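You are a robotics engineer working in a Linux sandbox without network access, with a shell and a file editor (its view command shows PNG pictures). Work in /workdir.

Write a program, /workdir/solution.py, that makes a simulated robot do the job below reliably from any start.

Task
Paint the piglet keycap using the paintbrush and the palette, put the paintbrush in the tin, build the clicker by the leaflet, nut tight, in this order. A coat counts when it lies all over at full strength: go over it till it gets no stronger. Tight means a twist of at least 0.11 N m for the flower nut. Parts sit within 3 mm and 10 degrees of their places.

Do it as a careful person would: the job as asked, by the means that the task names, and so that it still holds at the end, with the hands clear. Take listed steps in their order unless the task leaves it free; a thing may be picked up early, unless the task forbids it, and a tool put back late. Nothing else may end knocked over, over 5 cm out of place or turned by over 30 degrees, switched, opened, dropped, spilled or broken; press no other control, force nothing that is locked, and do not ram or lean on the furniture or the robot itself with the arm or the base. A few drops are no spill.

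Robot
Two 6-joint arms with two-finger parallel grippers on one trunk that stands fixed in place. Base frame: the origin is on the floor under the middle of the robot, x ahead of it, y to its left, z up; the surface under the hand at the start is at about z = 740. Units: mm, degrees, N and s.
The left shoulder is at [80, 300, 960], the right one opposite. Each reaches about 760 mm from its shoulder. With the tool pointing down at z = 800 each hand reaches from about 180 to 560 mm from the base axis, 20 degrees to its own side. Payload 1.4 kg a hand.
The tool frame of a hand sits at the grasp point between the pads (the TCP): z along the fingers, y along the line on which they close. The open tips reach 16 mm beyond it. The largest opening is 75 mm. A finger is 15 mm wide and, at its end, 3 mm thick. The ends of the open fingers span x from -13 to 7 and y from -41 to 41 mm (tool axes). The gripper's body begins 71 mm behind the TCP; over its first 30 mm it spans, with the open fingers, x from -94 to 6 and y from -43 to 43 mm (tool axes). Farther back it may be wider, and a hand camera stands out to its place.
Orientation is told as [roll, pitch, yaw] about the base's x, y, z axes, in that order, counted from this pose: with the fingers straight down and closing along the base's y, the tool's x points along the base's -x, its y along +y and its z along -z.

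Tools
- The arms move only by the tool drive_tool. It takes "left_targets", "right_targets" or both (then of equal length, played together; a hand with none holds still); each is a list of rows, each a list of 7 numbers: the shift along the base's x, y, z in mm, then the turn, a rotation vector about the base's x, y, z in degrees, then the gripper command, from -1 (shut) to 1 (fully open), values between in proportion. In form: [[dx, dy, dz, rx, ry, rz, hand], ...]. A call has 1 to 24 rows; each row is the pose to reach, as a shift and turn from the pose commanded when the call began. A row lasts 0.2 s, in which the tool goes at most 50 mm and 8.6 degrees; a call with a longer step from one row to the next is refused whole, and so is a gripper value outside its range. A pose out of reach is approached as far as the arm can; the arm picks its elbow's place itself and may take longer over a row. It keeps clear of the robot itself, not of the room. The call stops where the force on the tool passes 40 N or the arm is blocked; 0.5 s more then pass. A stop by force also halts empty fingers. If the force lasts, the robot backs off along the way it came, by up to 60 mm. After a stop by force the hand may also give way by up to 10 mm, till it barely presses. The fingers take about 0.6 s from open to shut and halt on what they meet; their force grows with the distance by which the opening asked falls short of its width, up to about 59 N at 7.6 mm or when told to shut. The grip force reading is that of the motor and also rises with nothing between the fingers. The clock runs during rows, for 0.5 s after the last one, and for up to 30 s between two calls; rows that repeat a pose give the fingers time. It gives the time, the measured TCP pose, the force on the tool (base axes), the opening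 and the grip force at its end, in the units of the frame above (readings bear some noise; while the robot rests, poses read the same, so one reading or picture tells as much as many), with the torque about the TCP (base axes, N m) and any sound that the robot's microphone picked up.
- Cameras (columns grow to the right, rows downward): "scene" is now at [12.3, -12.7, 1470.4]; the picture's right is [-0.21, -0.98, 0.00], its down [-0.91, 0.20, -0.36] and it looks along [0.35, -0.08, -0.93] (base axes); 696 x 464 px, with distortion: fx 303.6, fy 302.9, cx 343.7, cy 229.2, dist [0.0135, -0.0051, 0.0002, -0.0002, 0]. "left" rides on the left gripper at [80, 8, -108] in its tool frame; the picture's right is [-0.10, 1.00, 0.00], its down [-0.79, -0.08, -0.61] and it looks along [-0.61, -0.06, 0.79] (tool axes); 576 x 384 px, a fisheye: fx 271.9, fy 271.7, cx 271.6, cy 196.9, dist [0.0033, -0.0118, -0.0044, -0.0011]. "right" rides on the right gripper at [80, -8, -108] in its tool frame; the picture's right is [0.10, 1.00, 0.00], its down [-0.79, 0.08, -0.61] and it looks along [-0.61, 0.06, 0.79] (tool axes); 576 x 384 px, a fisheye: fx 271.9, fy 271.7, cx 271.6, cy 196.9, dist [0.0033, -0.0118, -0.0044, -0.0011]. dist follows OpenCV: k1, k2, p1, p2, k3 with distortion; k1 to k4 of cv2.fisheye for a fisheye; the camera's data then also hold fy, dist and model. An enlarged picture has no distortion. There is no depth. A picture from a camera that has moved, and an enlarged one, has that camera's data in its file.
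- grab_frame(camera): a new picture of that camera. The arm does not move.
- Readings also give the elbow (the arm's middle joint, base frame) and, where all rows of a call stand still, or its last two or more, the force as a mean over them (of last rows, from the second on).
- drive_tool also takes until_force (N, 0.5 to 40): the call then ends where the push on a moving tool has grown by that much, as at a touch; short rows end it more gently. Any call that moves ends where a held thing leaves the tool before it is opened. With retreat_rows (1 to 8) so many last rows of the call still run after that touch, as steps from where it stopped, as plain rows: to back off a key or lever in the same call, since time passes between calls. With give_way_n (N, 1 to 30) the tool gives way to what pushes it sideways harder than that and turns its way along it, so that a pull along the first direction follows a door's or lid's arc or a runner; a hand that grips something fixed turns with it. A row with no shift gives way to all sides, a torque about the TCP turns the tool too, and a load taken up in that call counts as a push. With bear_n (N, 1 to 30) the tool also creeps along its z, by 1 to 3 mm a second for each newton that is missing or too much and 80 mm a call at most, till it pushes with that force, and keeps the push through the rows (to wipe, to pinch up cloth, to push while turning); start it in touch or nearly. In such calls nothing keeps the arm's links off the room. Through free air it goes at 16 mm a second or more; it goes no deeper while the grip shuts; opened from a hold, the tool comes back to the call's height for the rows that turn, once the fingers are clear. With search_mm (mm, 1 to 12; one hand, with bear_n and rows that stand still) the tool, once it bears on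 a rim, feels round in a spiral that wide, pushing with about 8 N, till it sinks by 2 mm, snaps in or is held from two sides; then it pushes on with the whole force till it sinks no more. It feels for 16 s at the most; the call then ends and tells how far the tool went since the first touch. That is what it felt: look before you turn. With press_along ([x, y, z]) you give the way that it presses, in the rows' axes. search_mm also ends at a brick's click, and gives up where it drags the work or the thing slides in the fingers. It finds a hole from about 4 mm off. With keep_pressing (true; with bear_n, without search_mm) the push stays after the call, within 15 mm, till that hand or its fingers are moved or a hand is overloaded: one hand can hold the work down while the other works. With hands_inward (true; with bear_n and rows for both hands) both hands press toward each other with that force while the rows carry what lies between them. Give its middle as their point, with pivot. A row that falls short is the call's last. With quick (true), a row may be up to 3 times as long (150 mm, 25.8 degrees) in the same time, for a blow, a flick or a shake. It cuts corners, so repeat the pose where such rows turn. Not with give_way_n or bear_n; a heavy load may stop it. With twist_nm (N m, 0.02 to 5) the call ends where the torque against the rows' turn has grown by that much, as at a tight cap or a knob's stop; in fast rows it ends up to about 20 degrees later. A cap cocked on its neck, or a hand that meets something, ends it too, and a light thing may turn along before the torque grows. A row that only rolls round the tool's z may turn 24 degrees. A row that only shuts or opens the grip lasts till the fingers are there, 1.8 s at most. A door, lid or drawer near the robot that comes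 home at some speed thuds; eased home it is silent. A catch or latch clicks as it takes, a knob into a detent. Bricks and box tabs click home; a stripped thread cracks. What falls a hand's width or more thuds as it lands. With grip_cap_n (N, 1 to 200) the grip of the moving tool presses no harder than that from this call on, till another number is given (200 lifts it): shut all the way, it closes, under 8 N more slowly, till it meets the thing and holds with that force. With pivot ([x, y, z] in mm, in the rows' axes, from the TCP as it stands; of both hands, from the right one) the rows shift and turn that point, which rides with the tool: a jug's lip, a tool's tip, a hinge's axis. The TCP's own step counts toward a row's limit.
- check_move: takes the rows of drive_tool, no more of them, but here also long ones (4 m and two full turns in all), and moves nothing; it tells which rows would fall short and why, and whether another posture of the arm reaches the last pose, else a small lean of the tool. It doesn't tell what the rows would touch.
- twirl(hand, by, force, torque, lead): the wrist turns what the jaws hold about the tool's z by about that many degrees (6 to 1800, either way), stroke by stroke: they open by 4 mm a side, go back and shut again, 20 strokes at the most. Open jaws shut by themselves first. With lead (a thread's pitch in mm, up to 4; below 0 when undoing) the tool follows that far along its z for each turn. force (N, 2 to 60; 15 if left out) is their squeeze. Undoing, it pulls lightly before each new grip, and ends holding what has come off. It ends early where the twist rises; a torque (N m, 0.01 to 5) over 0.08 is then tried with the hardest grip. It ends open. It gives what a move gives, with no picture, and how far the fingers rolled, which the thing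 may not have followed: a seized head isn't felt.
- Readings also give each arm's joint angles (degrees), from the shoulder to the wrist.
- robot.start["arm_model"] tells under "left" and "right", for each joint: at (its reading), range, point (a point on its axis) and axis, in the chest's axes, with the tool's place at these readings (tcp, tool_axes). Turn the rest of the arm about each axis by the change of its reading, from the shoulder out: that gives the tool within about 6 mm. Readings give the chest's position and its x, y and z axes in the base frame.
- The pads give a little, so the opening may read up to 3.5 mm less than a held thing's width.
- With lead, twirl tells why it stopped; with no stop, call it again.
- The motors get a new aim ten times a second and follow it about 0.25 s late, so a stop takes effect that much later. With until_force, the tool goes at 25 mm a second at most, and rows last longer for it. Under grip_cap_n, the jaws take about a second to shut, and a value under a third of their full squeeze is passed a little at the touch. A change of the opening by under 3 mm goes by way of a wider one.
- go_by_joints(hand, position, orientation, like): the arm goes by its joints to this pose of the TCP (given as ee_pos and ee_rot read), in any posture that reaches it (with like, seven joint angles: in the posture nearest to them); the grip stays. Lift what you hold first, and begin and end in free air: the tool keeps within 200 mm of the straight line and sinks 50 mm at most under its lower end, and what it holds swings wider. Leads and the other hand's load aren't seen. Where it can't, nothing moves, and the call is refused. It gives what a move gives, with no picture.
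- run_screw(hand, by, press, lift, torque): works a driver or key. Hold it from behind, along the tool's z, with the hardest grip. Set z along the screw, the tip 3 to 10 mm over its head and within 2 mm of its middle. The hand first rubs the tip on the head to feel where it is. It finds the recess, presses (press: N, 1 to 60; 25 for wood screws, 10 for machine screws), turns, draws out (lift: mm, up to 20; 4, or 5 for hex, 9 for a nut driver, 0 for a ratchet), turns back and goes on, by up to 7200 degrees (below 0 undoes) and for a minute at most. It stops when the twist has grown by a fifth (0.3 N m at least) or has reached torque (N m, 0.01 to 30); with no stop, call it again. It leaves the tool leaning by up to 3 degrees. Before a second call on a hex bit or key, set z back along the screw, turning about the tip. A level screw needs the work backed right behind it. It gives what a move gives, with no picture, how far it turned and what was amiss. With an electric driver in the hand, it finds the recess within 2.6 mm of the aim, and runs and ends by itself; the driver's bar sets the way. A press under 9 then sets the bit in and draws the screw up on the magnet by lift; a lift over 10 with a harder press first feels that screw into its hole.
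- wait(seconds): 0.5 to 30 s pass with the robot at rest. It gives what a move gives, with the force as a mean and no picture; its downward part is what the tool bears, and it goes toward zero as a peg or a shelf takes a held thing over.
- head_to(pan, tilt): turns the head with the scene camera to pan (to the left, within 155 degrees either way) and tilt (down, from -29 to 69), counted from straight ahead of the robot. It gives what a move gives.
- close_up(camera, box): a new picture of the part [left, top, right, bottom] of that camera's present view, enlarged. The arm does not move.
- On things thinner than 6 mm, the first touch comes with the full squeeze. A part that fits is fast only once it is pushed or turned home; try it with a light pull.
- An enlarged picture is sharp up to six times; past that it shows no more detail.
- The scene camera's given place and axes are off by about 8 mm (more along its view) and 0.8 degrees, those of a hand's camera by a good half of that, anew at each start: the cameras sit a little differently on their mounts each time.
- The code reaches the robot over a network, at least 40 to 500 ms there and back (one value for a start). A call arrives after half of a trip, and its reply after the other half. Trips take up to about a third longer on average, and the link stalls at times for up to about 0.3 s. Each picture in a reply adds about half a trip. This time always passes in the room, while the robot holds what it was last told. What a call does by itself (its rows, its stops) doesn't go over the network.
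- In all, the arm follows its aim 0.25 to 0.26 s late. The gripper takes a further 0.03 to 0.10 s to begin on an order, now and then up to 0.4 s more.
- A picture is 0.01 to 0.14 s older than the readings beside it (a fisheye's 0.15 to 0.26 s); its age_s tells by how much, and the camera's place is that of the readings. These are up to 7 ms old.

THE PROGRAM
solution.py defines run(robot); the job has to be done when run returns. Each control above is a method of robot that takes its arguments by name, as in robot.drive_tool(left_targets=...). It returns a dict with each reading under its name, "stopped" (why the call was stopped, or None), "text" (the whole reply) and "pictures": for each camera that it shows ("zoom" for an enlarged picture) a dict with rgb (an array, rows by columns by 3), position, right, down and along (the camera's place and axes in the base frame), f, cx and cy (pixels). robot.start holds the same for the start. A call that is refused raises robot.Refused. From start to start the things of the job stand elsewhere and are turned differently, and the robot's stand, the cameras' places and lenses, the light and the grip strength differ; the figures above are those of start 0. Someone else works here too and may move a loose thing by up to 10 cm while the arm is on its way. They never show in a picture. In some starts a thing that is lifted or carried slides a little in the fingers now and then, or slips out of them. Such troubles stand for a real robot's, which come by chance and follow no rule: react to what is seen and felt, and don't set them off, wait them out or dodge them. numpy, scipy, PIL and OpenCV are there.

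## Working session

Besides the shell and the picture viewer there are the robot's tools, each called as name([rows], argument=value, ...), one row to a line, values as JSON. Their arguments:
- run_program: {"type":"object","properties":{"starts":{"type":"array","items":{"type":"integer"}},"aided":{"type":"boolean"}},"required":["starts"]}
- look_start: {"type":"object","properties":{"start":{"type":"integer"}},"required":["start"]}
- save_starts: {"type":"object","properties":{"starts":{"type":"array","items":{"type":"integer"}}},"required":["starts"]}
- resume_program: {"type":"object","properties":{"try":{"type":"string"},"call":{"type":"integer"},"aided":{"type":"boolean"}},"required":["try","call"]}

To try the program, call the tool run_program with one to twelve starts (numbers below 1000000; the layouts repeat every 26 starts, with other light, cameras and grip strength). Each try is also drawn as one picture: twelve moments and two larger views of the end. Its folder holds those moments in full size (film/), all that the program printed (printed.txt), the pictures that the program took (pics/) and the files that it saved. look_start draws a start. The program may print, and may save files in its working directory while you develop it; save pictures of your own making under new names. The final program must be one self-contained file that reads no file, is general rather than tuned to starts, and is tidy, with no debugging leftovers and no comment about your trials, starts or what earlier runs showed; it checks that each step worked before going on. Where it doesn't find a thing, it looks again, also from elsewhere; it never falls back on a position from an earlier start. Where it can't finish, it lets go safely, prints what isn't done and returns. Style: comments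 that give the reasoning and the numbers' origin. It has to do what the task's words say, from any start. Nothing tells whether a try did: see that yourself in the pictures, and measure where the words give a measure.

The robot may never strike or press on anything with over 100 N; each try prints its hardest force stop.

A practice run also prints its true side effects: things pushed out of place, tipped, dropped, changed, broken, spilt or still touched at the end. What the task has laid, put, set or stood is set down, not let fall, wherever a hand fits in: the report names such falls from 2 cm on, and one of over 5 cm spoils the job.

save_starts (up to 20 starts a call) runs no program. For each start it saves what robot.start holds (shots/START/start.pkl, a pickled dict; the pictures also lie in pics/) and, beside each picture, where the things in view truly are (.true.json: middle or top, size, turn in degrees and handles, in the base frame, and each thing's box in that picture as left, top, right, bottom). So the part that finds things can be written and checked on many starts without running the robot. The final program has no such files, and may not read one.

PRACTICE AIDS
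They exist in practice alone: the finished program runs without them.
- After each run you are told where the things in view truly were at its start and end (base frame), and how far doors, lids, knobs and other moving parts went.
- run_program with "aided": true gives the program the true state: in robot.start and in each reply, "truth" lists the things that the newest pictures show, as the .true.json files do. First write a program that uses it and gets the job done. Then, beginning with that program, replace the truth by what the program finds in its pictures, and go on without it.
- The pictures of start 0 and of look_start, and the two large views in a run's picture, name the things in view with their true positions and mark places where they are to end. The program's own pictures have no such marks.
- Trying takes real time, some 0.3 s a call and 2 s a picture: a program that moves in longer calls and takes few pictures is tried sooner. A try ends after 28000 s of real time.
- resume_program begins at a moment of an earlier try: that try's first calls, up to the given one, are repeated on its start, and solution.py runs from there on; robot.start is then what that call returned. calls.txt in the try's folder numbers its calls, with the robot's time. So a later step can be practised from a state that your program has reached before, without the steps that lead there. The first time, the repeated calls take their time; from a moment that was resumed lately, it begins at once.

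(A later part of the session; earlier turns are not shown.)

View /workdir/view/a.png

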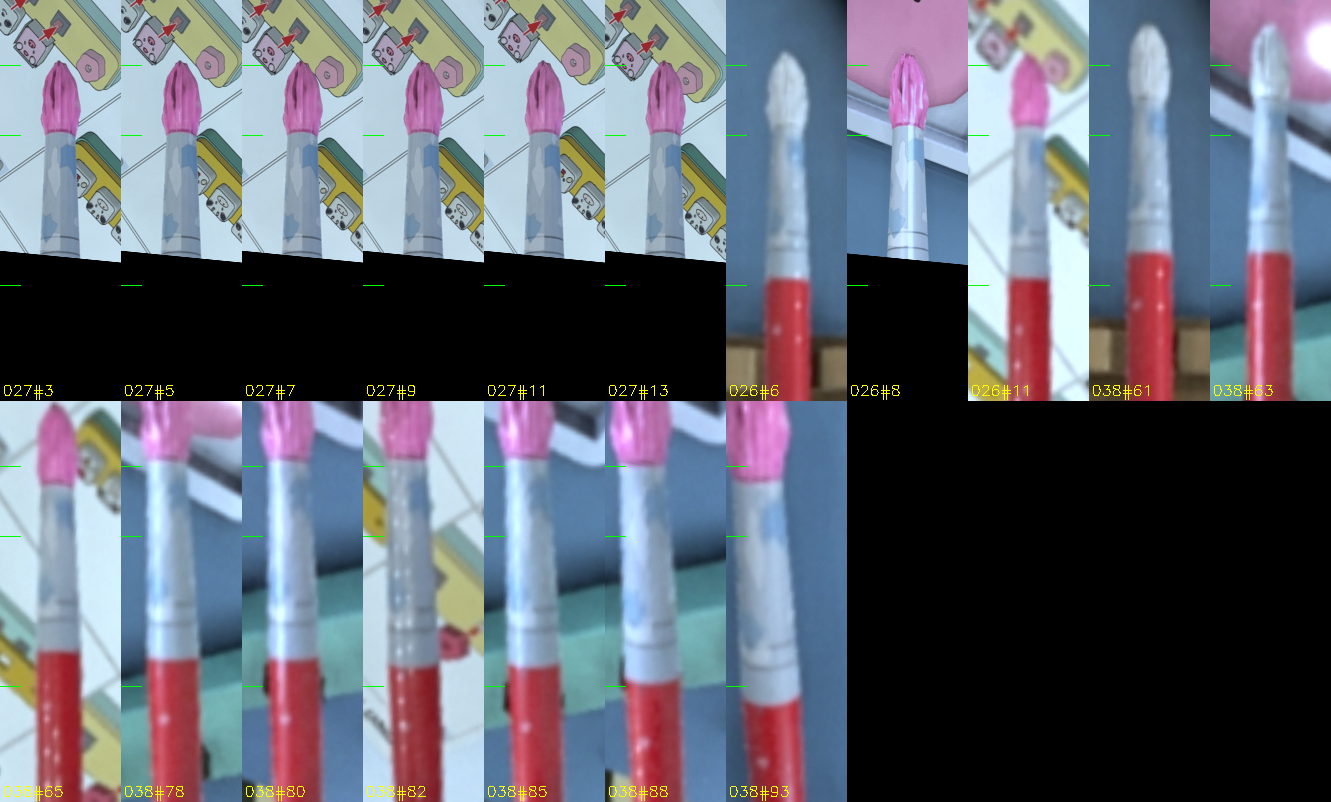

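```bash
cd /workdir; ls; wc -l src/*; cat src/p1*.py src/p2*.py
```

```text
dev
pics
runs
shots
solution.py
src
src_old1
start0
view
   148 src/p1_geometry.py
   290 src/p2_shapes.py
   233 src/p3_vision.py
   260 src/p4_senses.py
   228 src/p5_motion.py
   374 src/p6_handling.py
   211 src/p7_painting.py
   241 src/p8_building.py
    73 src/p9_job.py
  2058 total
"""Paint the piglet keycap, lay the brush in the tin and build the clicker.

HEADER
"""
import functools
import itertools
from typing import NamedTuple

import cv2
import numpy as np
from scipy.ndimage import gaussian_filter1d
from scipy.spatial import Delaunay

TABLE_Z = 740.0
SIDE = {"left": 1.0, "right": -1.0}


class Trouble(Exception):
    """Something went wrong in a step, which may be tried again; the text says what."""


# ---------------------------------------------------------------------------------------------
# Poses (4 x 4 matrices; mm and degrees)
# ---------------------------------------------------------------------------------------------

def turn(vector):
    """The 4 x 4 turn about a rotation vector."""
    pose = np.eye(4)
    pose[:3, :3] = cv2.Rodrigues(np.radians(np.asarray(vector, float)))[0]
    return pose


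def rx(angle):
    return turn((angle, 0, 0))


def ry(angle):
    return turn((0, angle, 0))


def rz(angle):
    return turn((0, 0, angle))


def at(x, y, z):
    pose = np.eye(4)
    pose[:3, 3] = x, y, z
    return pose


def up(height):
    return at(0, 0, height)


def on_table(x, y, yaw):
    return at(x, y, TABLE_Z) @ rz(yaw)


def inv(pose):
    return np.linalg.inv(pose)


def apply(pose, points):
    return np.asarray(points, float) @ pose[:3, :3].T + pose[:3, 3]


def to_pose(six):
    """A shift and a rotation vector as a pose."""
    return at(*six[:3]) @ turn(six[3:])


def to_six(pose):
    return np.r_[pose[:3, 3], np.degrees(cv2.Rodrigues(pose[:3, :3].copy())[0][:, 0])]


def gap(start, end):
    """Where `end` lies in the frame of `start`."""
    return to_six(inv(start) @ end)


def shift_between(start, end):
    """The shift and turn in the base's axes, as drive_tool takes them."""
    return np.r_[end[:3, 3] - start[:3, 3], to_six(end @ inv(start))[3:]]


def yaw_of(pose):
    return np.degrees(np.arctan2(pose[1, 0], pose[0, 0]))


def tilt_of(pose):
    return np.degrees(np.arccos(np.clip(pose[2, 2], -1, 1)))


def norm(vectors):
    return np.linalg.norm(vectors, axis=-1)


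def unit(vectors):
    return vectors / (norm(vectors)[..., None] + 1e-12)


# ---------------------------------------------------------------------------------------------
# Arm kinematics. The lengths are those of robot.start["arm_model"]. The joints are counted as
# swing, shoulder, elbow, wrist pitch, wrist tilt and roll, alike for both arms.
# ---------------------------------------------------------------------------------------------

DOWN = np.diag([-1.0, 1.0, -1.0, 1.0])      # the tool with its fingers straight down
SHOULDER_OUT, UPPER_ARM, FOREARM, ELBOW_BEND, WRIST_DROP = 20.0, 264.0, 252.24, 13.76, 74.3
WRIST_TO_TCP = at(44.0, 0.0, 166.0)


def arm_root(side):
    return at(60.0, 300.0 * SIDE[side], 960.0)


def arm_frames(side, q):
    """The frames of the elbow, the wrist's pitch joint and the tool."""
    elbow = arm_root(side) @ rz(q[0]) @ at(SHOULDER_OUT, 0, 0) @ ry(q[1]) @ up(UPPER_ARM)
    wrist = elbow @ ry(q[2] - ELBOW_BEND) @ up(FOREARM) @ ry(q[3] + ELBOW_BEND - 180)
    return elbow, wrist, wrist @ up(-WRIST_DROP) @ rx(q[4]) @ rz(q[5]) @ DOWN @ WRIST_TO_TCP


def forward(side, q):
    return arm_frames(side, q)[2]


def inverse(side, tool):
    """The joint angles with the elbow up; out of reach, the arm is stretched."""
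    wrist = inv(arm_root(side)) @ tool @ inv(WRIST_TO_TCP) @ DOWN
    swing = np.degrees(np.arctan2(wrist[1, 3], wrist[0, 3]))
    m = rz(-swing) @ wrist
    pitch = np.arctan2(m[0, 2], m[2, 2])
    out = m[0, 3] - SHOULDER_OUT + WRIST_DROP * np.sin(pitch)
    high = m[2, 3] + WRIST_DROP * np.cos(pitch)
    cosine = (out ** 2 + high ** 2 - UPPER_ARM ** 2 - FOREARM ** 2) / (2 * UPPER_ARM * FOREARM)
    cosine = min(1.0, max(-1.0, cosine))
    bend = np.arccos(cosine)
    shoulder = np.degrees(np.arctan2(out, high)
                          - np.arctan2(FOREARM * np.sin(bend), UPPER_ARM + FOREARM * cosine))
    elbow = np.degrees(bend) + ELBOW_BEND
    return np.array([swing, shoulder, elbow, np.degrees(pitch) + 180 - shoulder - elbow,
                     np.degrees(np.arcsin(-m[1, 2])), np.degrees(np.arctan2(m[1, 0], m[1, 1]))])


def joint_room(q):
    """Degrees left to the nearest joint limit; an elbow under 30 is too nearly straight."""
    return min(q[2] - 30, 175 - q[2], 88 - abs(q[3]), 88 - abs(q[4]), 118 - abs(q[5]))


# ---------------------------------------------------------------------------------------------
# The things as the cameras see them. Each has its frame at the middle of its underside, x along
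# its length. All sizes are measured on the parts in enlarged pictures.
# ---------------------------------------------------------------------------------------------

SECTION_POINTS = 12


class Shape:
    """A thing's outline as short edge pieces.

    A piece has a direction and a cross-section; the point of the section that stands out
    farthest as seen from the camera lies on the outline. `contrast` is the mix of red, green and
    blue that is higher inside the outline than outside. Solids hide the pieces of lower layers.
    """

    def __init__(self):
        self.sections = np.zeros((0, SECTION_POINTS, 3))
        self.directions = np.zeros((0, 3))
        self.contrasts = np.zeros((0, 3))
        self.layers = np.zeros(0)
        self.solids = []

    def add_pieces(self, sections, directions, contrast, layer):
        if contrast is None:
            return
        count = len(sections)
        pick = np.linspace(0, sections.shape[1] - 1, SECTION_POINTS).round().astype(int)
        self.sections = np.concatenate([self.sections, sections[:, pick]])
        self.directions = np.vstack([self.directions, np.broadcast_to(directions, (count, 3))])
        self.contrasts = np.vstack([self.contrasts, np.tile(contrast, (count, 1))])
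        self.layers = np.r_[self.layers, np.full(count, layer)]

    def add_slab(self, outline, low, high, contrast, layer=0, top=0.0, foot=0.0, walls=False):
        """An outline drawn up from low to high, with its top and foot edges rounded."""
        along = unit(np.roll(outline, -1, 0) - np.roll(outline, 1, 0))
        inward = np.cross((0, 0, 1), along)
        arc = np.linspace(0, np.pi / 2, SECTION_POINTS // 2)
        inset = np.r_[foot * (1 - np.cos(arc)), top * (1 - np.cos(arc))]
        height = np.r_[low + foot * (1 - np.sin(arc)), high - top * (1 - np.sin(arc))]
        sections = outline[:, None] + inward[:, None] * inset[:, None]
        sections[..., 2] = height
        self.add_pieces(sections, along, contrast, layer)
        self.solids.append((sections[:, [0, 5, 6, 9, 11]].reshape(-1, 3), layer))
        if walls:
            # Tall, narrow parts show mostly their upright edges.
            heading = np.radians(np.arange(15, 360, 30))
            outermost = outline[(outline[:, :2] @ [np.cos(heading), np.sin(heading)]).argmax(0)]
            rings = np.array([outermost + (0, 0, z) for z in np.arange(low + 1, high - top, 1.5)])
            for way in (1, -1):
                self.add_pieces(rings, (0, 0, way), contrast, layer)
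        return self

    def add_rim(self, outline, height, contrast, layer=0):
        """A flat outline that hides nothing: a hole's mouth or a patch of colour."""
        along = unit(np.roll(outline, -1, 0) - np.roll(outline, 1, 0))
        self.add_pieces(outline[:, None] + (0, 0, height), along, contrast, layer)
        return self

    def add_dome(self, middle, a, b, angle, height, contrast):
        around = np.linspace(0, 2 * np.pi, int(8 + 3 * (a + b)), endpoint=False)[:, None]
        rise = np.linspace(0, 1.3, SECTION_POINTS)
        sections = np.stack(np.broadcast_arrays(a * np.cos(around) * np.cos(rise),
                                                b * np.sin(around) * np.cos(rise),
                                                height * np.sin(rise)), -1)
        along = unit(np.c_[-a * np.sin(around), b * np.cos(around), 0 * around])
        self.add_pieces(apply(at(*middle) @ rz(angle), sections), apply(rz(angle), along),
                        contrast, 0)

    def add_line(self, start, end, contrast, spacing=1.5):
        """A straight edge, with the thing on its left as the camera sees it."""
        start, end = np.array(start, float), np.array(end, float)
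        points = np.linspace(start, end, max(4, int(norm(end - start) / spacing)))[1:-1]
        self.add_pieces(points[:, None], unit(end - start), contrast, 0)

    def add_rod(self, xs, radii, contrast):
        """A round rod along x."""
        x = np.arange(xs[0] + 1, xs[-1] - 0.9, 2.0)
        radius = np.interp(x, xs, radii)[:, None]
        arc = np.radians(np.linspace(-55, 55, SECTION_POINTS))
        for way in (1, -1):
            sections = np.stack(np.broadcast_arrays(x[:, None], -way * radius * np.cos(arc),
                                                    radius * np.sin(arc)), -1)
            self.add_pieces(sections, (way, 0, 0), contrast, 0)

    def add_shape(self, other, pose, layer=0, edges=True):
        if edges:
            self.sections = np.concatenate([self.sections, apply(pose, other.sections)])
            self.directions = np.vstack([self.directions, other.directions @ pose[:3, :3].T])
            self.contrasts = np.vstack([self.contrasts, other.contrasts])
            self.layers = np.r_[self.layers, other.layers + layer]
        self.solids += [(apply(pose, points), own + layer) for points, own in other.solids]
        return self

    def points(self):
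        return self.sections.reshape(-1, 3)


def rounded(length, width, radius, spacing, x=0.0):
    """Evenly spaced points round a rectangle with rounded corners, anticlockwise."""
    angle = np.radians(np.concatenate([np.linspace(a, a + 90, 16) for a in (0, 90, 180, 270)]))
    corner = np.repeat([(1, 1), (-1, 1), (-1, -1), (1, -1)], 16, 0)
    path = (corner * (length / 2 - radius, width / 2 - radius)
            + radius * np.c_[np.cos(angle), np.sin(angle)])
    path = np.vstack([path, path[0]])
    run = np.r_[0, np.cumsum(norm(np.diff(path, axis=0)))]
    where = np.linspace(0, run[-1], 4 * int(run[-1] / spacing / 4 + 1), endpoint=False)
    return np.c_[x + np.interp(where, run, path[:, 0]), np.interp(where, run, path[:, 1]),
                 0 * where]


# Contrasts against the blue table; each is about nil for the table's own colour, so that a
# shadow's edge does not count.
PALE, GREEN, YELLOW, RED = (1, 0, -0.6), (0, 1, -0.85), (0.5, 0.5, -0.7), (1, -0.5, -0.2)
DARK, RED_ON_PALE, HANDLE = (-0.33, -0.33, -0.33), (0, -0.5, -0.5), (1, -0.7, -0.3)

SWITCH_X = (-78.0, -40.0, -2.0, 36.0)
STUD_X = 85.0
BASE_TOP, HOUSING_TOP, STEM_TOP, STUD_TOP = 18.0, 28.0, 40.0, 37.8
COVER_HEIGHT, CAP_HEIGHT, NUT_HEIGHT = 8.0, 13.5, 14.0
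BRUSH_RADIUS, BRUSH_TIP = 4.4, 97.0         # the tip from the middle
POOL_X = -30.0                              # the pink pool in the palette

# The leaflet's order from the far end to the nut, every face with its top to the base's +y.
CAPS = ("hen", "cow", "panda", "piglet")
COVER_TOP, CAP_SEAT = BASE_TOP + COVER_HEIGHT, 34.0
SEATS = {"cover": up(BASE_TOP), "nut": at(STUD_X, 0, COVER_TOP),
         **{animal: at(x, 0, CAP_SEAT) for x, animal in zip(SWITCH_X, CAPS)}}

# The raised marks of each face: x (mirrored where not nil), y, half axes, angle, height and how
# much they darken the green channel.
FACES = {
    "hen": [(4.0, 8.4, 2.5, 3.7, -23, 1.55, 1), (0, 9.2, 2.24, 4.1, 0, 1.8, 1),
            (1.2, -8.0, 1.24, 2.2, 0, 0.75, 1), (5.5, -1.0, 1.44, 1.66, 0, 0.8, 1),
            (0, -3.4, 2.94, 2.34, 0, 1.4, 0.35)],
    "cow": [(10.1, 6.9, 4.4, 3.05, 42, 1.7, 1), (4.6, 0.5, 1.15, 1.32, 0, 0.8, 1)],
    "panda": [(8.5, 1.0, 4.3, 3.2, -35, 1.25, 1), (0, -2.5, 1.93, 1.35, 0, 0.8, 1),
              (3.0, 8.0, 1.14, 1.14, 0, 0.8, 1), (0, 8.5, 1.15, 1.53, 0, 0.8, 1)],
    "piglet": [(6.0, 1.0, 1.12, 1.3, 0, 0.75, 1), (0, -4.0, 4.3, 3.15, 0, 1.2, 0.45),
               (0, 9.0, 2.9, 1.6, 0, 1.0, 0.45)],
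}


def face_marks(animal):
    for x, y, a, b, angle, height, ink in FACES[animal]:
        for mirror in (1, -1) if x else (1,):
            yield mirror * x, y, a, b, mirror * angle, height, ink


def cap_shape(animal=None):
    shape = Shape().add_slab(rounded(29, 29, 4.5, 1.0), 0, CAP_HEIGHT, PALE, top=2.8)
    for x, y, a, b, angle, height, _ in face_marks(animal) if animal else ():
        shape.add_dome((x, y, CAP_HEIGHT), a, b, angle, height, RED_ON_PALE)
    return shape


def base_shape(parts=()):
    """The base with the parts that have been built on to it."""
    shape = Shape().add_slab(rounded(215, 48, 10, 3), 2, BASE_TOP, GREEN, top=2, foot=1.5)
    covered = "cover" in parts
    for x, animal in zip(SWITCH_X, CAPS):
        if animal not in parts:
            shape.add_slab(rounded(15.6, 15.6, 1, 2, x), COVER_TOP if covered else BASE_TOP,
                           HOUSING_TOP, (0, -1, 0), 2, top=1, walls=not covered)
            shape.add_slab(rounded(6.5, 6.5, 0.5, 1.2, x), HOUSING_TOP, STEM_TOP, (1, -1, 0), 3,
                           top=0.5, walls=True)
    if "nut" not in parts:
        shape.add_slab(rounded(6, 6, 3, 1.2, STUD_X), COVER_TOP + 0.5, STUD_TOP,
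                       (0, -0.6, 0.4) if covered else (1, -1, 0.3), 2, top=1.5, walls=True)
    # The nut may be turned any way and at any height, so it only hides.
    for name in parts:
        part = cap_shape() if name in CAPS else nut_shape() if name == "nut" else cover_shape()
        shape.add_shape(part, SEATS[name], 1 if name == "cover" else 4, edges=name != "nut")
    return shape


def cover_shape(holes=False):
    shape = Shape().add_slab(rounded(211, 44, 9, 3), 0, COVER_HEIGHT, YELLOW, top=0.8)
    if holes:
        for x in SWITCH_X:
            shape.add_rim(rounded(17.3, 17.3, 0.1, 2, x), COVER_HEIGHT, (-0.6, -0.6, 0.4))
        shape.add_rim(rounded(7.6, 7.6, 3.8, 1.2, STUD_X), COVER_HEIGHT, (-0.6, -0.6, 0.4))
    return shape


def nut_shape():
    """Five lobes, one of them along +x, on a narrow collar that is hidden from above."""
    around = np.linspace(0, 2 * np.pi, 80, endpoint=False)
    reach = 12.88 + 0.92 * np.cos(5 * around)
    outline = np.c_[reach * np.cos(around), reach * np.sin(around), 0 * around]
    shape = Shape().add_slab(outline, 3.6, NUT_HEIGHT, RED, top=0.4, foot=0.4)
    return shape.add_rim(rounded(6.86, 6.86, 3.43, 1), NUT_HEIGHT, (-1, -0.3, -0.3))


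def brush_shape():
    """The red handle and the ferrule, the tip toward +x."""
    shape = Shape()
    shape.add_rod((-100, -75, -50, -25, 0, 25, 53), (2.5, 3.2, 3.7, 4.0, 4.3, 4.4, 4.3), HANDLE)
    shape.add_rod((53, 83), (4.3, 3.0), PALE)
    shape.add_line((53, -3, 3), (53, 3, 3), HANDLE, 0.6)
    shape.add_line((-100, 2, 0), (-100, -2, 0), HANDLE, 0.6)
    return Shape().add_shape(shape, up(BRUSH_RADIUS))


def palette_shape():
    """The flat top with the mouths of its wells; the walls are too dim to tell from the table."""
    shape = Shape().add_rim(rounded(126, 72, 6, 3), 10, (0.5, 0.3, 0))
    shape.add_rim(rounded(52, 60, 0.1, 3, POOL_X), 10, (0, -0.7, -0.3))
    for x, y in itertools.product((18, 46), (-16.5, 16.5)):
        shape.add_rim(rounded(22, 27, 0.1, 4, x) + (0, y, 0), 10, DARK)
    return shape


def leaflet_shape():
    """The sheet, from the middle of its foot; it leans away along +x."""
    shape, top = Shape(), (LEAFLET_LEAN * 265, 0, 265)
    shape.add_line((0, 210, 0), (0, -210, 0), PALE, 6)
    shape.add_line((0, -210, 0), np.multiply(top, 0.3) + (0, -210, 0), PALE, 6)
    shape.add_line(np.multiply(top, 0.3) + (0, 210, 0), (0, 210, 0), PALE, 6)
    return shape


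LEAFLET_LEAN = 0.5      # mm back for each mm up


class Kind:
    """What is known of a thing beforehand.

    size is its box. It is searched for by its patches (length, width, middle along x, colours),
    turned by each of yaws; they look the same if the thing lies in one of the ways `others`.
    The thing itself looks the same after a turn by `period`. Its underside lies at one of the
    heights `lifts` over the table.
    """

    def __init__(self, shape, size, patches, yaws, others=(rz(0),), period=360, lifts=(0.0,)):
        self.shape, self.size, self.patches, self.yaws = shape, np.array(size, float), patches, yaws
        self.others, self.period, self.lifts = others, period, lifts

    def corners(self):
        return np.array(list(itertools.product((-0.5, 0.5), (-0.5, 0.5), (0, 1)))) * self.size


EITHER_WAY = (rz(0), rz(180))
REDS = ["pink", "rose", "red"]
KINDS = {
    "base": Kind(base_shape(), (215, 48, STEM_TOP), [(215, 48, 0, ["green"])], range(0, 180, 4),
                 EITHER_WAY),
    "cover": Kind(cover_shape(True), (211, 44, COVER_HEIGHT), [(211, 44, 0, ["yellow", "wood"])],
                  range(0, 180, 4), EITHER_WAY),
    "leaflet": Kind(leaflet_shape(), (60, 420, 0), [(30, 420, 15, ["white"])], range(-20, 21, 2)),
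    "tin": Kind(Shape().add_rim(rounded(250, 70, 8.4, 4), 18, PALE), (250, 70, 18),
                [(250, 70, 0, ["white"])], range(0, 180, 4), period=180),
    "palette": Kind(palette_shape(), (126, 72, 10),
                    [(126, 72, 0, ["white", "pink"]), (40, 46, POOL_X, REDS)], range(0, 360, 8)),
    # The brush lies on its rest, in the tin or on the table.
    "brush": Kind(brush_shape(), (200, 9, 9), [(153, 6, -23.5, REDS)], range(0, 180, 3),
                  [at(x, 0, 0) @ way for x in (-8, 0, 8) for way in (rz(0), rz(180) @ at(47, 0, 0))],
                  lifts=(17.6, 0.0)),
    "nut": Kind(nut_shape(), (27.6, 27.6, NUT_HEIGHT), [(23, 23, 0, REDS)], (0,),
                [rz(angle) for angle in (0, 18, 36, 54)], period=72),
    **{animal: Kind(cap_shape(animal), (29, 29, CAP_HEIGHT + 1.5),
                    [(29, 29, 0, ["white", "pink", "rose"])], range(0, 90, 15)) for animal in CAPS},
}
BLANK_CAP = cap_shape()

# Cross-sections of a finger from its tip back: z, the rear edge's x and the thickness. The edge
# on the camera's side runs straight.
FINGER = [(15.6, -5.0, 3.0), (-11.0, -27.0, 7.7), (-40.4, -72.0, 20.0), (-66.0, -90.0, 26.0)]
FINGER_FRONT = 6.3


def finger_solids(width):
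    """Both fingers as convex pieces in the tool's frame."""
    return [np.array([(x, way * (width / 2 + y), z) for z, rear, thick in sections
                      for x in (FINGER_FRONT, rear) for y in (0, thick)])
            for way in (1, -1) for sections in zip(FINGER, FINGER[1:])]


def fingers_shape(width):
    """The edges that outline the open fingers in the hand's own camera."""
    shape = Shape()
    for way in (1, -1):
        inner = [(rear, way * width / 2, z) for z, rear, _ in FINGER[1::-1]]
        outer = [(FINGER_FRONT, way * (width / 2 + thick), z) for z, _, thick in FINGER[:3]]
        path = (inner + [(FINGER_FRONT, way * width / 2, FINGER[0][0])] + outer)[::-way]
        for start, end in zip(path, path[1:]):
            shape.add_line(start, end, DARK, norm(np.subtract(start, end)) / 12)
    return shape
```

```bash
cd /workdir; cat src/p3*.py
```

```text
# ---------------------------------------------------------------------------------------------
# Pictures: search by colour, then fit the outline to a fraction of a pixel
# ---------------------------------------------------------------------------------------------

TABLE_RGB = np.array([85.0, 122.0, 160.0], np.float32)

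# Hues as (ln red/green, ln blue/green), counted from the table's, in the scene camera. The hand
# cameras show all hues a third stronger.
HUES = {"table": (0, 0), "white": (0.21, -0.17), "pink": (0.55, -0.03), "rose": (0.9, -0.01),
        "red": (1.4, -0.08), "green": (-0.07, -0.27), "yellow": (0.4, -1.0), "wood": (0.5, -0.52)}
HAND_SATURATION = 1.33


class View:
    """One picture, balanced so that the table has the same colour in every light.

    `usual` is the table's colour in that camera's first picture, for pictures without table.
    """

    def __init__(self, data, saturation=1.0, usual=None):
        self.f, self.fy = data["f"], data.get("fy", data["f"])
        self.middle = np.array([data["cx"], data["cy"]]) - 0.5      # pixel centres are at .5
        self.model, self.dist = data.get("model"), data.get("dist")
        left, _, right = np.linalg.svd(np.array([data["right"], data["down"], data["along"]]).T)
        self.given = at(*data["position"])
        self.given[:3, :3] = left @ right
        rgb = np.asarray(data["rgb"], np.float32)
        few = rgb[::4, ::4].reshape(-1, 3)
        # The table is the bluest large area in any picture of the work.
        blueness = np.log((few[:, 2] + 15) / (few[:, 0] + 15)) - (few[:, 1] > 1.05 * few[:, 2])
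        table = few[np.abs(blueness - np.percentile(blueness, 95, method="nearest")) < 0.08]
        self.table = np.maximum(np.median(table, axis=0), 20)
        if usual is not None:
            change = np.log(self.table / usual)
            if np.ptp(change) > 0.2 or abs(change.mean()) > 0.45:
                self.table = usual
        self.rgb = rgb * (TABLE_RGB / self.table)
        self.saturation = saturation
        self.size = np.array(rgb.shape[1::-1])

    def project(self, points):
        """Pixels of points given in the camera's frame."""
        flat, k = points[..., :2], self.dist
        if self.model == "fisheye":
            off = norm(flat) + 1e-9
            angle = np.arctan2(off, points[..., 2])
            held = np.minimum(angle, 1.5) ** 2
            flat = flat * (angle * np.polyval([*k[::-1], 1], held) / off)[..., None]
        else:
            flat = flat / np.maximum(points[..., 2:], 1.0)
            if self.model:
                held = np.minimum(norm(flat) ** 2, 2.5)[..., None]
                flat = flat * (1 + held * (k[0] + held * k[1]))
        return flat * (self.f, self.fy) + self.middle

    def shows(self, pixels, margin=3):
        return ((pixels > margin) & (pixels < self.size - 1 - margin)).all(-1)

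    def sample(self, pixels):
        return cv2.remap(self.rgb, pixels.astype(np.float32), None, cv2.INTER_LINEAR)

    def plan(self, pose, half, step):
        """The xy plane of `pose` (camera's frame) seen square on: rows along x, columns y."""
        x, y = np.meshgrid(*(np.arange(-h, h + 1e-6, step) for h in half), indexing="ij")
        points = np.stack([x, y, 0 * x], -1)
        return self.sample(self.project(apply(pose, points))), points

    def colours(self, rgb):
        """Each pixel's nearest hue; what is too dark to tell (the robot, holes) has no name."""
        log = (np.log(rgb + 4) - np.log(TABLE_RGB + 4)) / self.saturation
        red, blue = log[..., 0] - log[..., 1], log[..., 2] - log[..., 1]
        nearest = np.argmin([np.hypot(red - r, blue - b) for r, b in HUES.values()], 0)
        names = np.array(list(HUES))[nearest]
        return np.where(rgb.max(-1) < np.where(names == "white", 75, 45), "", names)


def search(view, camera, kind, middle, half, count, lift=0.0):
    """Places on the table, best first, that have the thing's colours with table all round.

    The table round it tells a thing from its drawing on the leaflet. Hidden pixels count
    neither way.
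    """
    step, band = (3.0, 15.0) if kind.size[0] * kind.size[1] > 9000 else (2.0, 10.0)
    height = lift + min(0.7 * kind.size[2], 16)
    rgb, points = view.plan(inv(camera) @ at(*middle, TABLE_Z + height), half, step)
    names = view.colours(rgb)
    table = (names == "table").astype(np.float32)
    maps = [np.isin(names, colours) - table for *_, colours in kind.patches]
    reach = int((norm(kind.size[:2]) / 2 + band) / step) + 1
    grid = np.stack(np.meshgrid(*[np.arange(-reach, reach + 1) * step] * 2, indexing="ij"), -1)
    best, best_yaw = np.full(names.shape, -1.0), np.zeros(names.shape)
    for yaw in kind.yaws:
        local, score = grid @ rz(yaw)[:2, :2], 0
        for (length, width, x, _), colour_map in zip(kind.patches, maps):
            outside = (np.abs(local - (x, 0)) - (length / 2, width / 2)).max(-1)
            inner, outer = outside < 0, (outside > step) & (outside < band + step)
            if not kind.size[2]:
                outer &= local[..., 0] < x + length / 2     # the leaflet goes on behind its foot
            weights = (0.6 * inner / inner.sum() - 0.4 * outer / outer.sum()) / len(maps)
            score += cv2.filter2D(colour_map, -1, weights.astype(np.float32),
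                                  borderType=cv2.BORDER_CONSTANT)
        best_yaw[score > best] = yaw
        best = np.maximum(best, score)
    for _ in range(count):
        peak = np.unravel_index(best.argmax(), best.shape)
        if best[peak] < 0.35:
            return
        yield up(lift) @ on_table(*(middle + points[peak][:2]), best_yaw[peak])
        best[norm(points - points[peak]) < max(25, 0.4 * kind.size.max())] = -1


class Fit:
    """A thing's pose in the camera's frame, found by laying its outline on the picture's edges.

    `spread` is how far the true pose may lie from the guess (six numbers, the thing's axes).
    `screens` are convex solids in the camera's frame that may hide a part of the thing.
    `share` is the part of the visible outline that was found, `seen` the part that is visible.
    """

    def __init__(self, view, shape, guess, spread, reach=4.0, screens=()):
        self.view, self.shape, self.pose = view, shape, guess
        self.share, self.seen, self.count = 0.0, 0.0, 0
        self.covariance = np.diag(np.square(spread))
        scale = view.f / norm(apply(guess, shape.sections[:, 0])).min()         # pixels a mm
        last = max(2.5, 0.6 * scale)
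        reaches = [max(last, reach * scale)]
        while reaches[-1] > last:
            reaches.append(max(last, 0.62 * reaches[-1]))
        prior = np.diag(1 / np.square(spread))
        for round_, pixels in enumerate(reaches + [last]):
            if round_ % 3 == 0 or round_ == len(reaches):
                hidden = self.hidden_layers(screens, scale)
            points, normals, edges, visible = self.find_edges(pixels, hidden)
            if len(points) < 8:
                return
            for _ in range(3):
                miss, slope = self.misses(points, normals, edges)
                typical = max(0.4, 1.5 * np.median(np.abs(miss)), (pixels - last) / 4)
                # Neighbouring pieces err alike, so all of them count as some 30 measurements.
                weight = min(1, 30 / len(points)) / (typical ** 2 + miss ** 2)
                information = slope.T @ (slope * weight[:, None]) + prior
                pull = slope.T @ (weight * miss) + prior @ gap(guess, self.pose)
                self.pose = self.pose @ to_pose(-np.linalg.solve(information, pull))
        self.count = int((np.abs(miss) < 0.35 * last).sum())
        self.share, self.seen = self.count / visible, visible / len(shape.layers)
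        self.covariance = np.linalg.inv(information)
        self.debug = points, edges, miss  #D

    def hidden_layers(self, screens, scale):
        """For each pixel, the highest layer that covers it."""
        layers = np.zeros(self.view.size[::-1], np.uint8)
        solids = [(apply(self.pose, points), layer) for points, layer in self.shape.solids if layer]
        solids += [(points, 99) for points in screens]
        for points, layer in sorted(solids, key=lambda solid: solid[1]):
            hull = cv2.convexHull(np.clip(self.view.project(points), -9000, 9000).astype(np.int32))
            cv2.fillConvexPoly(layers, hull, layer)
            cv2.polylines(layers, [hull], True, layer, int(4 + scale * (3 if layer == 99 else 1)))
        return layers

    def find_edges(self, reach, hidden):
        """For each visible piece, the strongest step of its contrast across the outline."""
        view, shape = self.view, self.shape
        sight = shape.sections.mean(1) - inv(self.pose)[:3, 3]
        outward = np.cross(sight, shape.directions)
        outermost = np.einsum("nkc,nc->nk", shape.sections, outward).argmax(1)
        points = shape.sections[np.arange(len(sight)), outermost]
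        pixels = view.project(apply(self.pose, points))
        along = unit(view.project(apply(self.pose, points + 0.05 * shape.directions)) - pixels)
        column, row = np.clip(pixels, 0, view.size - 1).astype(int).T
        visible = view.shows(pixels) & (hidden[row, column] <= shape.layers)
        if visible.sum() < 8:
            return (), (), (), 0
        points, pixels, along = points[visible], pixels[visible], along[visible]
        normals = np.c_[-along[:, 1], along[:, 0]]
        step = max(0.5, reach / 24)
        offsets = np.arange(-int(reach / step) - 6, int(reach / step) + 7) * step
        across = pixels[:, None] + offsets[:, None] * normals[:, None]
        rgb = sum(view.sample(across + k * 2 * step * along[:, None]) for k in (-1, 0, 1)) / 3
        profile = np.einsum("nkc,nc->nk", rgb, shape.contrasts[visible])
        drop = -gaussian_filter1d(profile, 2.0, axis=1, order=1, mode="nearest")
        drop[~view.shows(across, 2)] = 0
        peak = (drop * np.exp(-0.5 * (offsets / reach) ** 2))[:, 6:-6].argmax(1) + 6
        before, top, after = (drop[np.arange(len(peak)), peak + k] for k in (-1, 0, 1))
        found = (top > 1.0) & (top >= before) & (top >= after)
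        offset = offsets[peak] + step * (before - after) / np.minimum(
            2 * (before - 2 * top + after), -1e-6)
        edges = pixels + offset[:, None] * normals
        return points[found], normals[found], edges[found], visible.sum()

    def misses(self, points, normals, edges):
        """Pixels by which each piece misses its edge, and how that changes with the pose."""
        def miss_of(moved):
            return ((self.view.project(apply(self.pose, moved)) - edges) * normals).sum(1)

        miss = miss_of(points)
        slope = np.stack([miss_of(points + 0.01 * axis) - miss for axis in np.eye(3)], 1) / 0.01
        return miss, np.c_[slope, np.radians(np.cross(points, slope))]


def read_face(view, pose):
    """The animal on the cap at `pose` (camera's frame), the face's turn and how well it matches."""
    rgb, points = view.plan(pose @ up(CAP_HEIGHT + 0.6), (12, 12), 0.25)
    ink = cv2.GaussianBlur(np.maximum(1 - rgb[..., 1] / (np.median(rgb[..., 1]) + 1), 0), (0, 0), 3)
    matches = []
    for animal, angle in itertools.product(CAPS, (0, 90, 180, 270)):
        drawing = np.zeros(ink.shape, np.float32)
        for x, y, a, b, slant, _, strength in face_marks(animal):
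            local = apply(inv(rz(angle) @ at(x, y, 0) @ rz(slant)), points)
            drawing[norm(local[..., :2] / (a, b)) < 1] = strength
        match = np.corrcoef(ink.ravel(), cv2.GaussianBlur(drawing, (0, 0), 3).ravel())[0, 1]
        matches.append((np.nan_to_num(match), animal, angle))
    match, animal, angle = max(matches)
    return animal, angle, match


def identify(view, name, kind, guess, spread, reach, screens):
    """Fit a place that `search` found in each way that the thing may lie; the name and best fit.

    Caps are told apart by their faces, so the name may be that of another cap.
    """
    if name in CAPS:
        body = max((Fit(view, BLANK_CAP, guess @ rz(angle), spread, reach, screens)
                    for angle in (0, -20, 20)), key=lambda fit: fit.share)
        animal, angle, match = read_face(view, body.pose)
        fit = Fit(view, KINDS[animal].shape, body.pose @ rz(angle), spread, 1.0, screens)
        fit.match = match  #D
        if match < 0.6:
            fit.share = 0.0
        return animal, fit
    fits = [Fit(view, kind.shape, guess @ other, spread, reach, screens) for other in kind.others]
    return name, max(fits, key=lambda fit: fit.share)
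```

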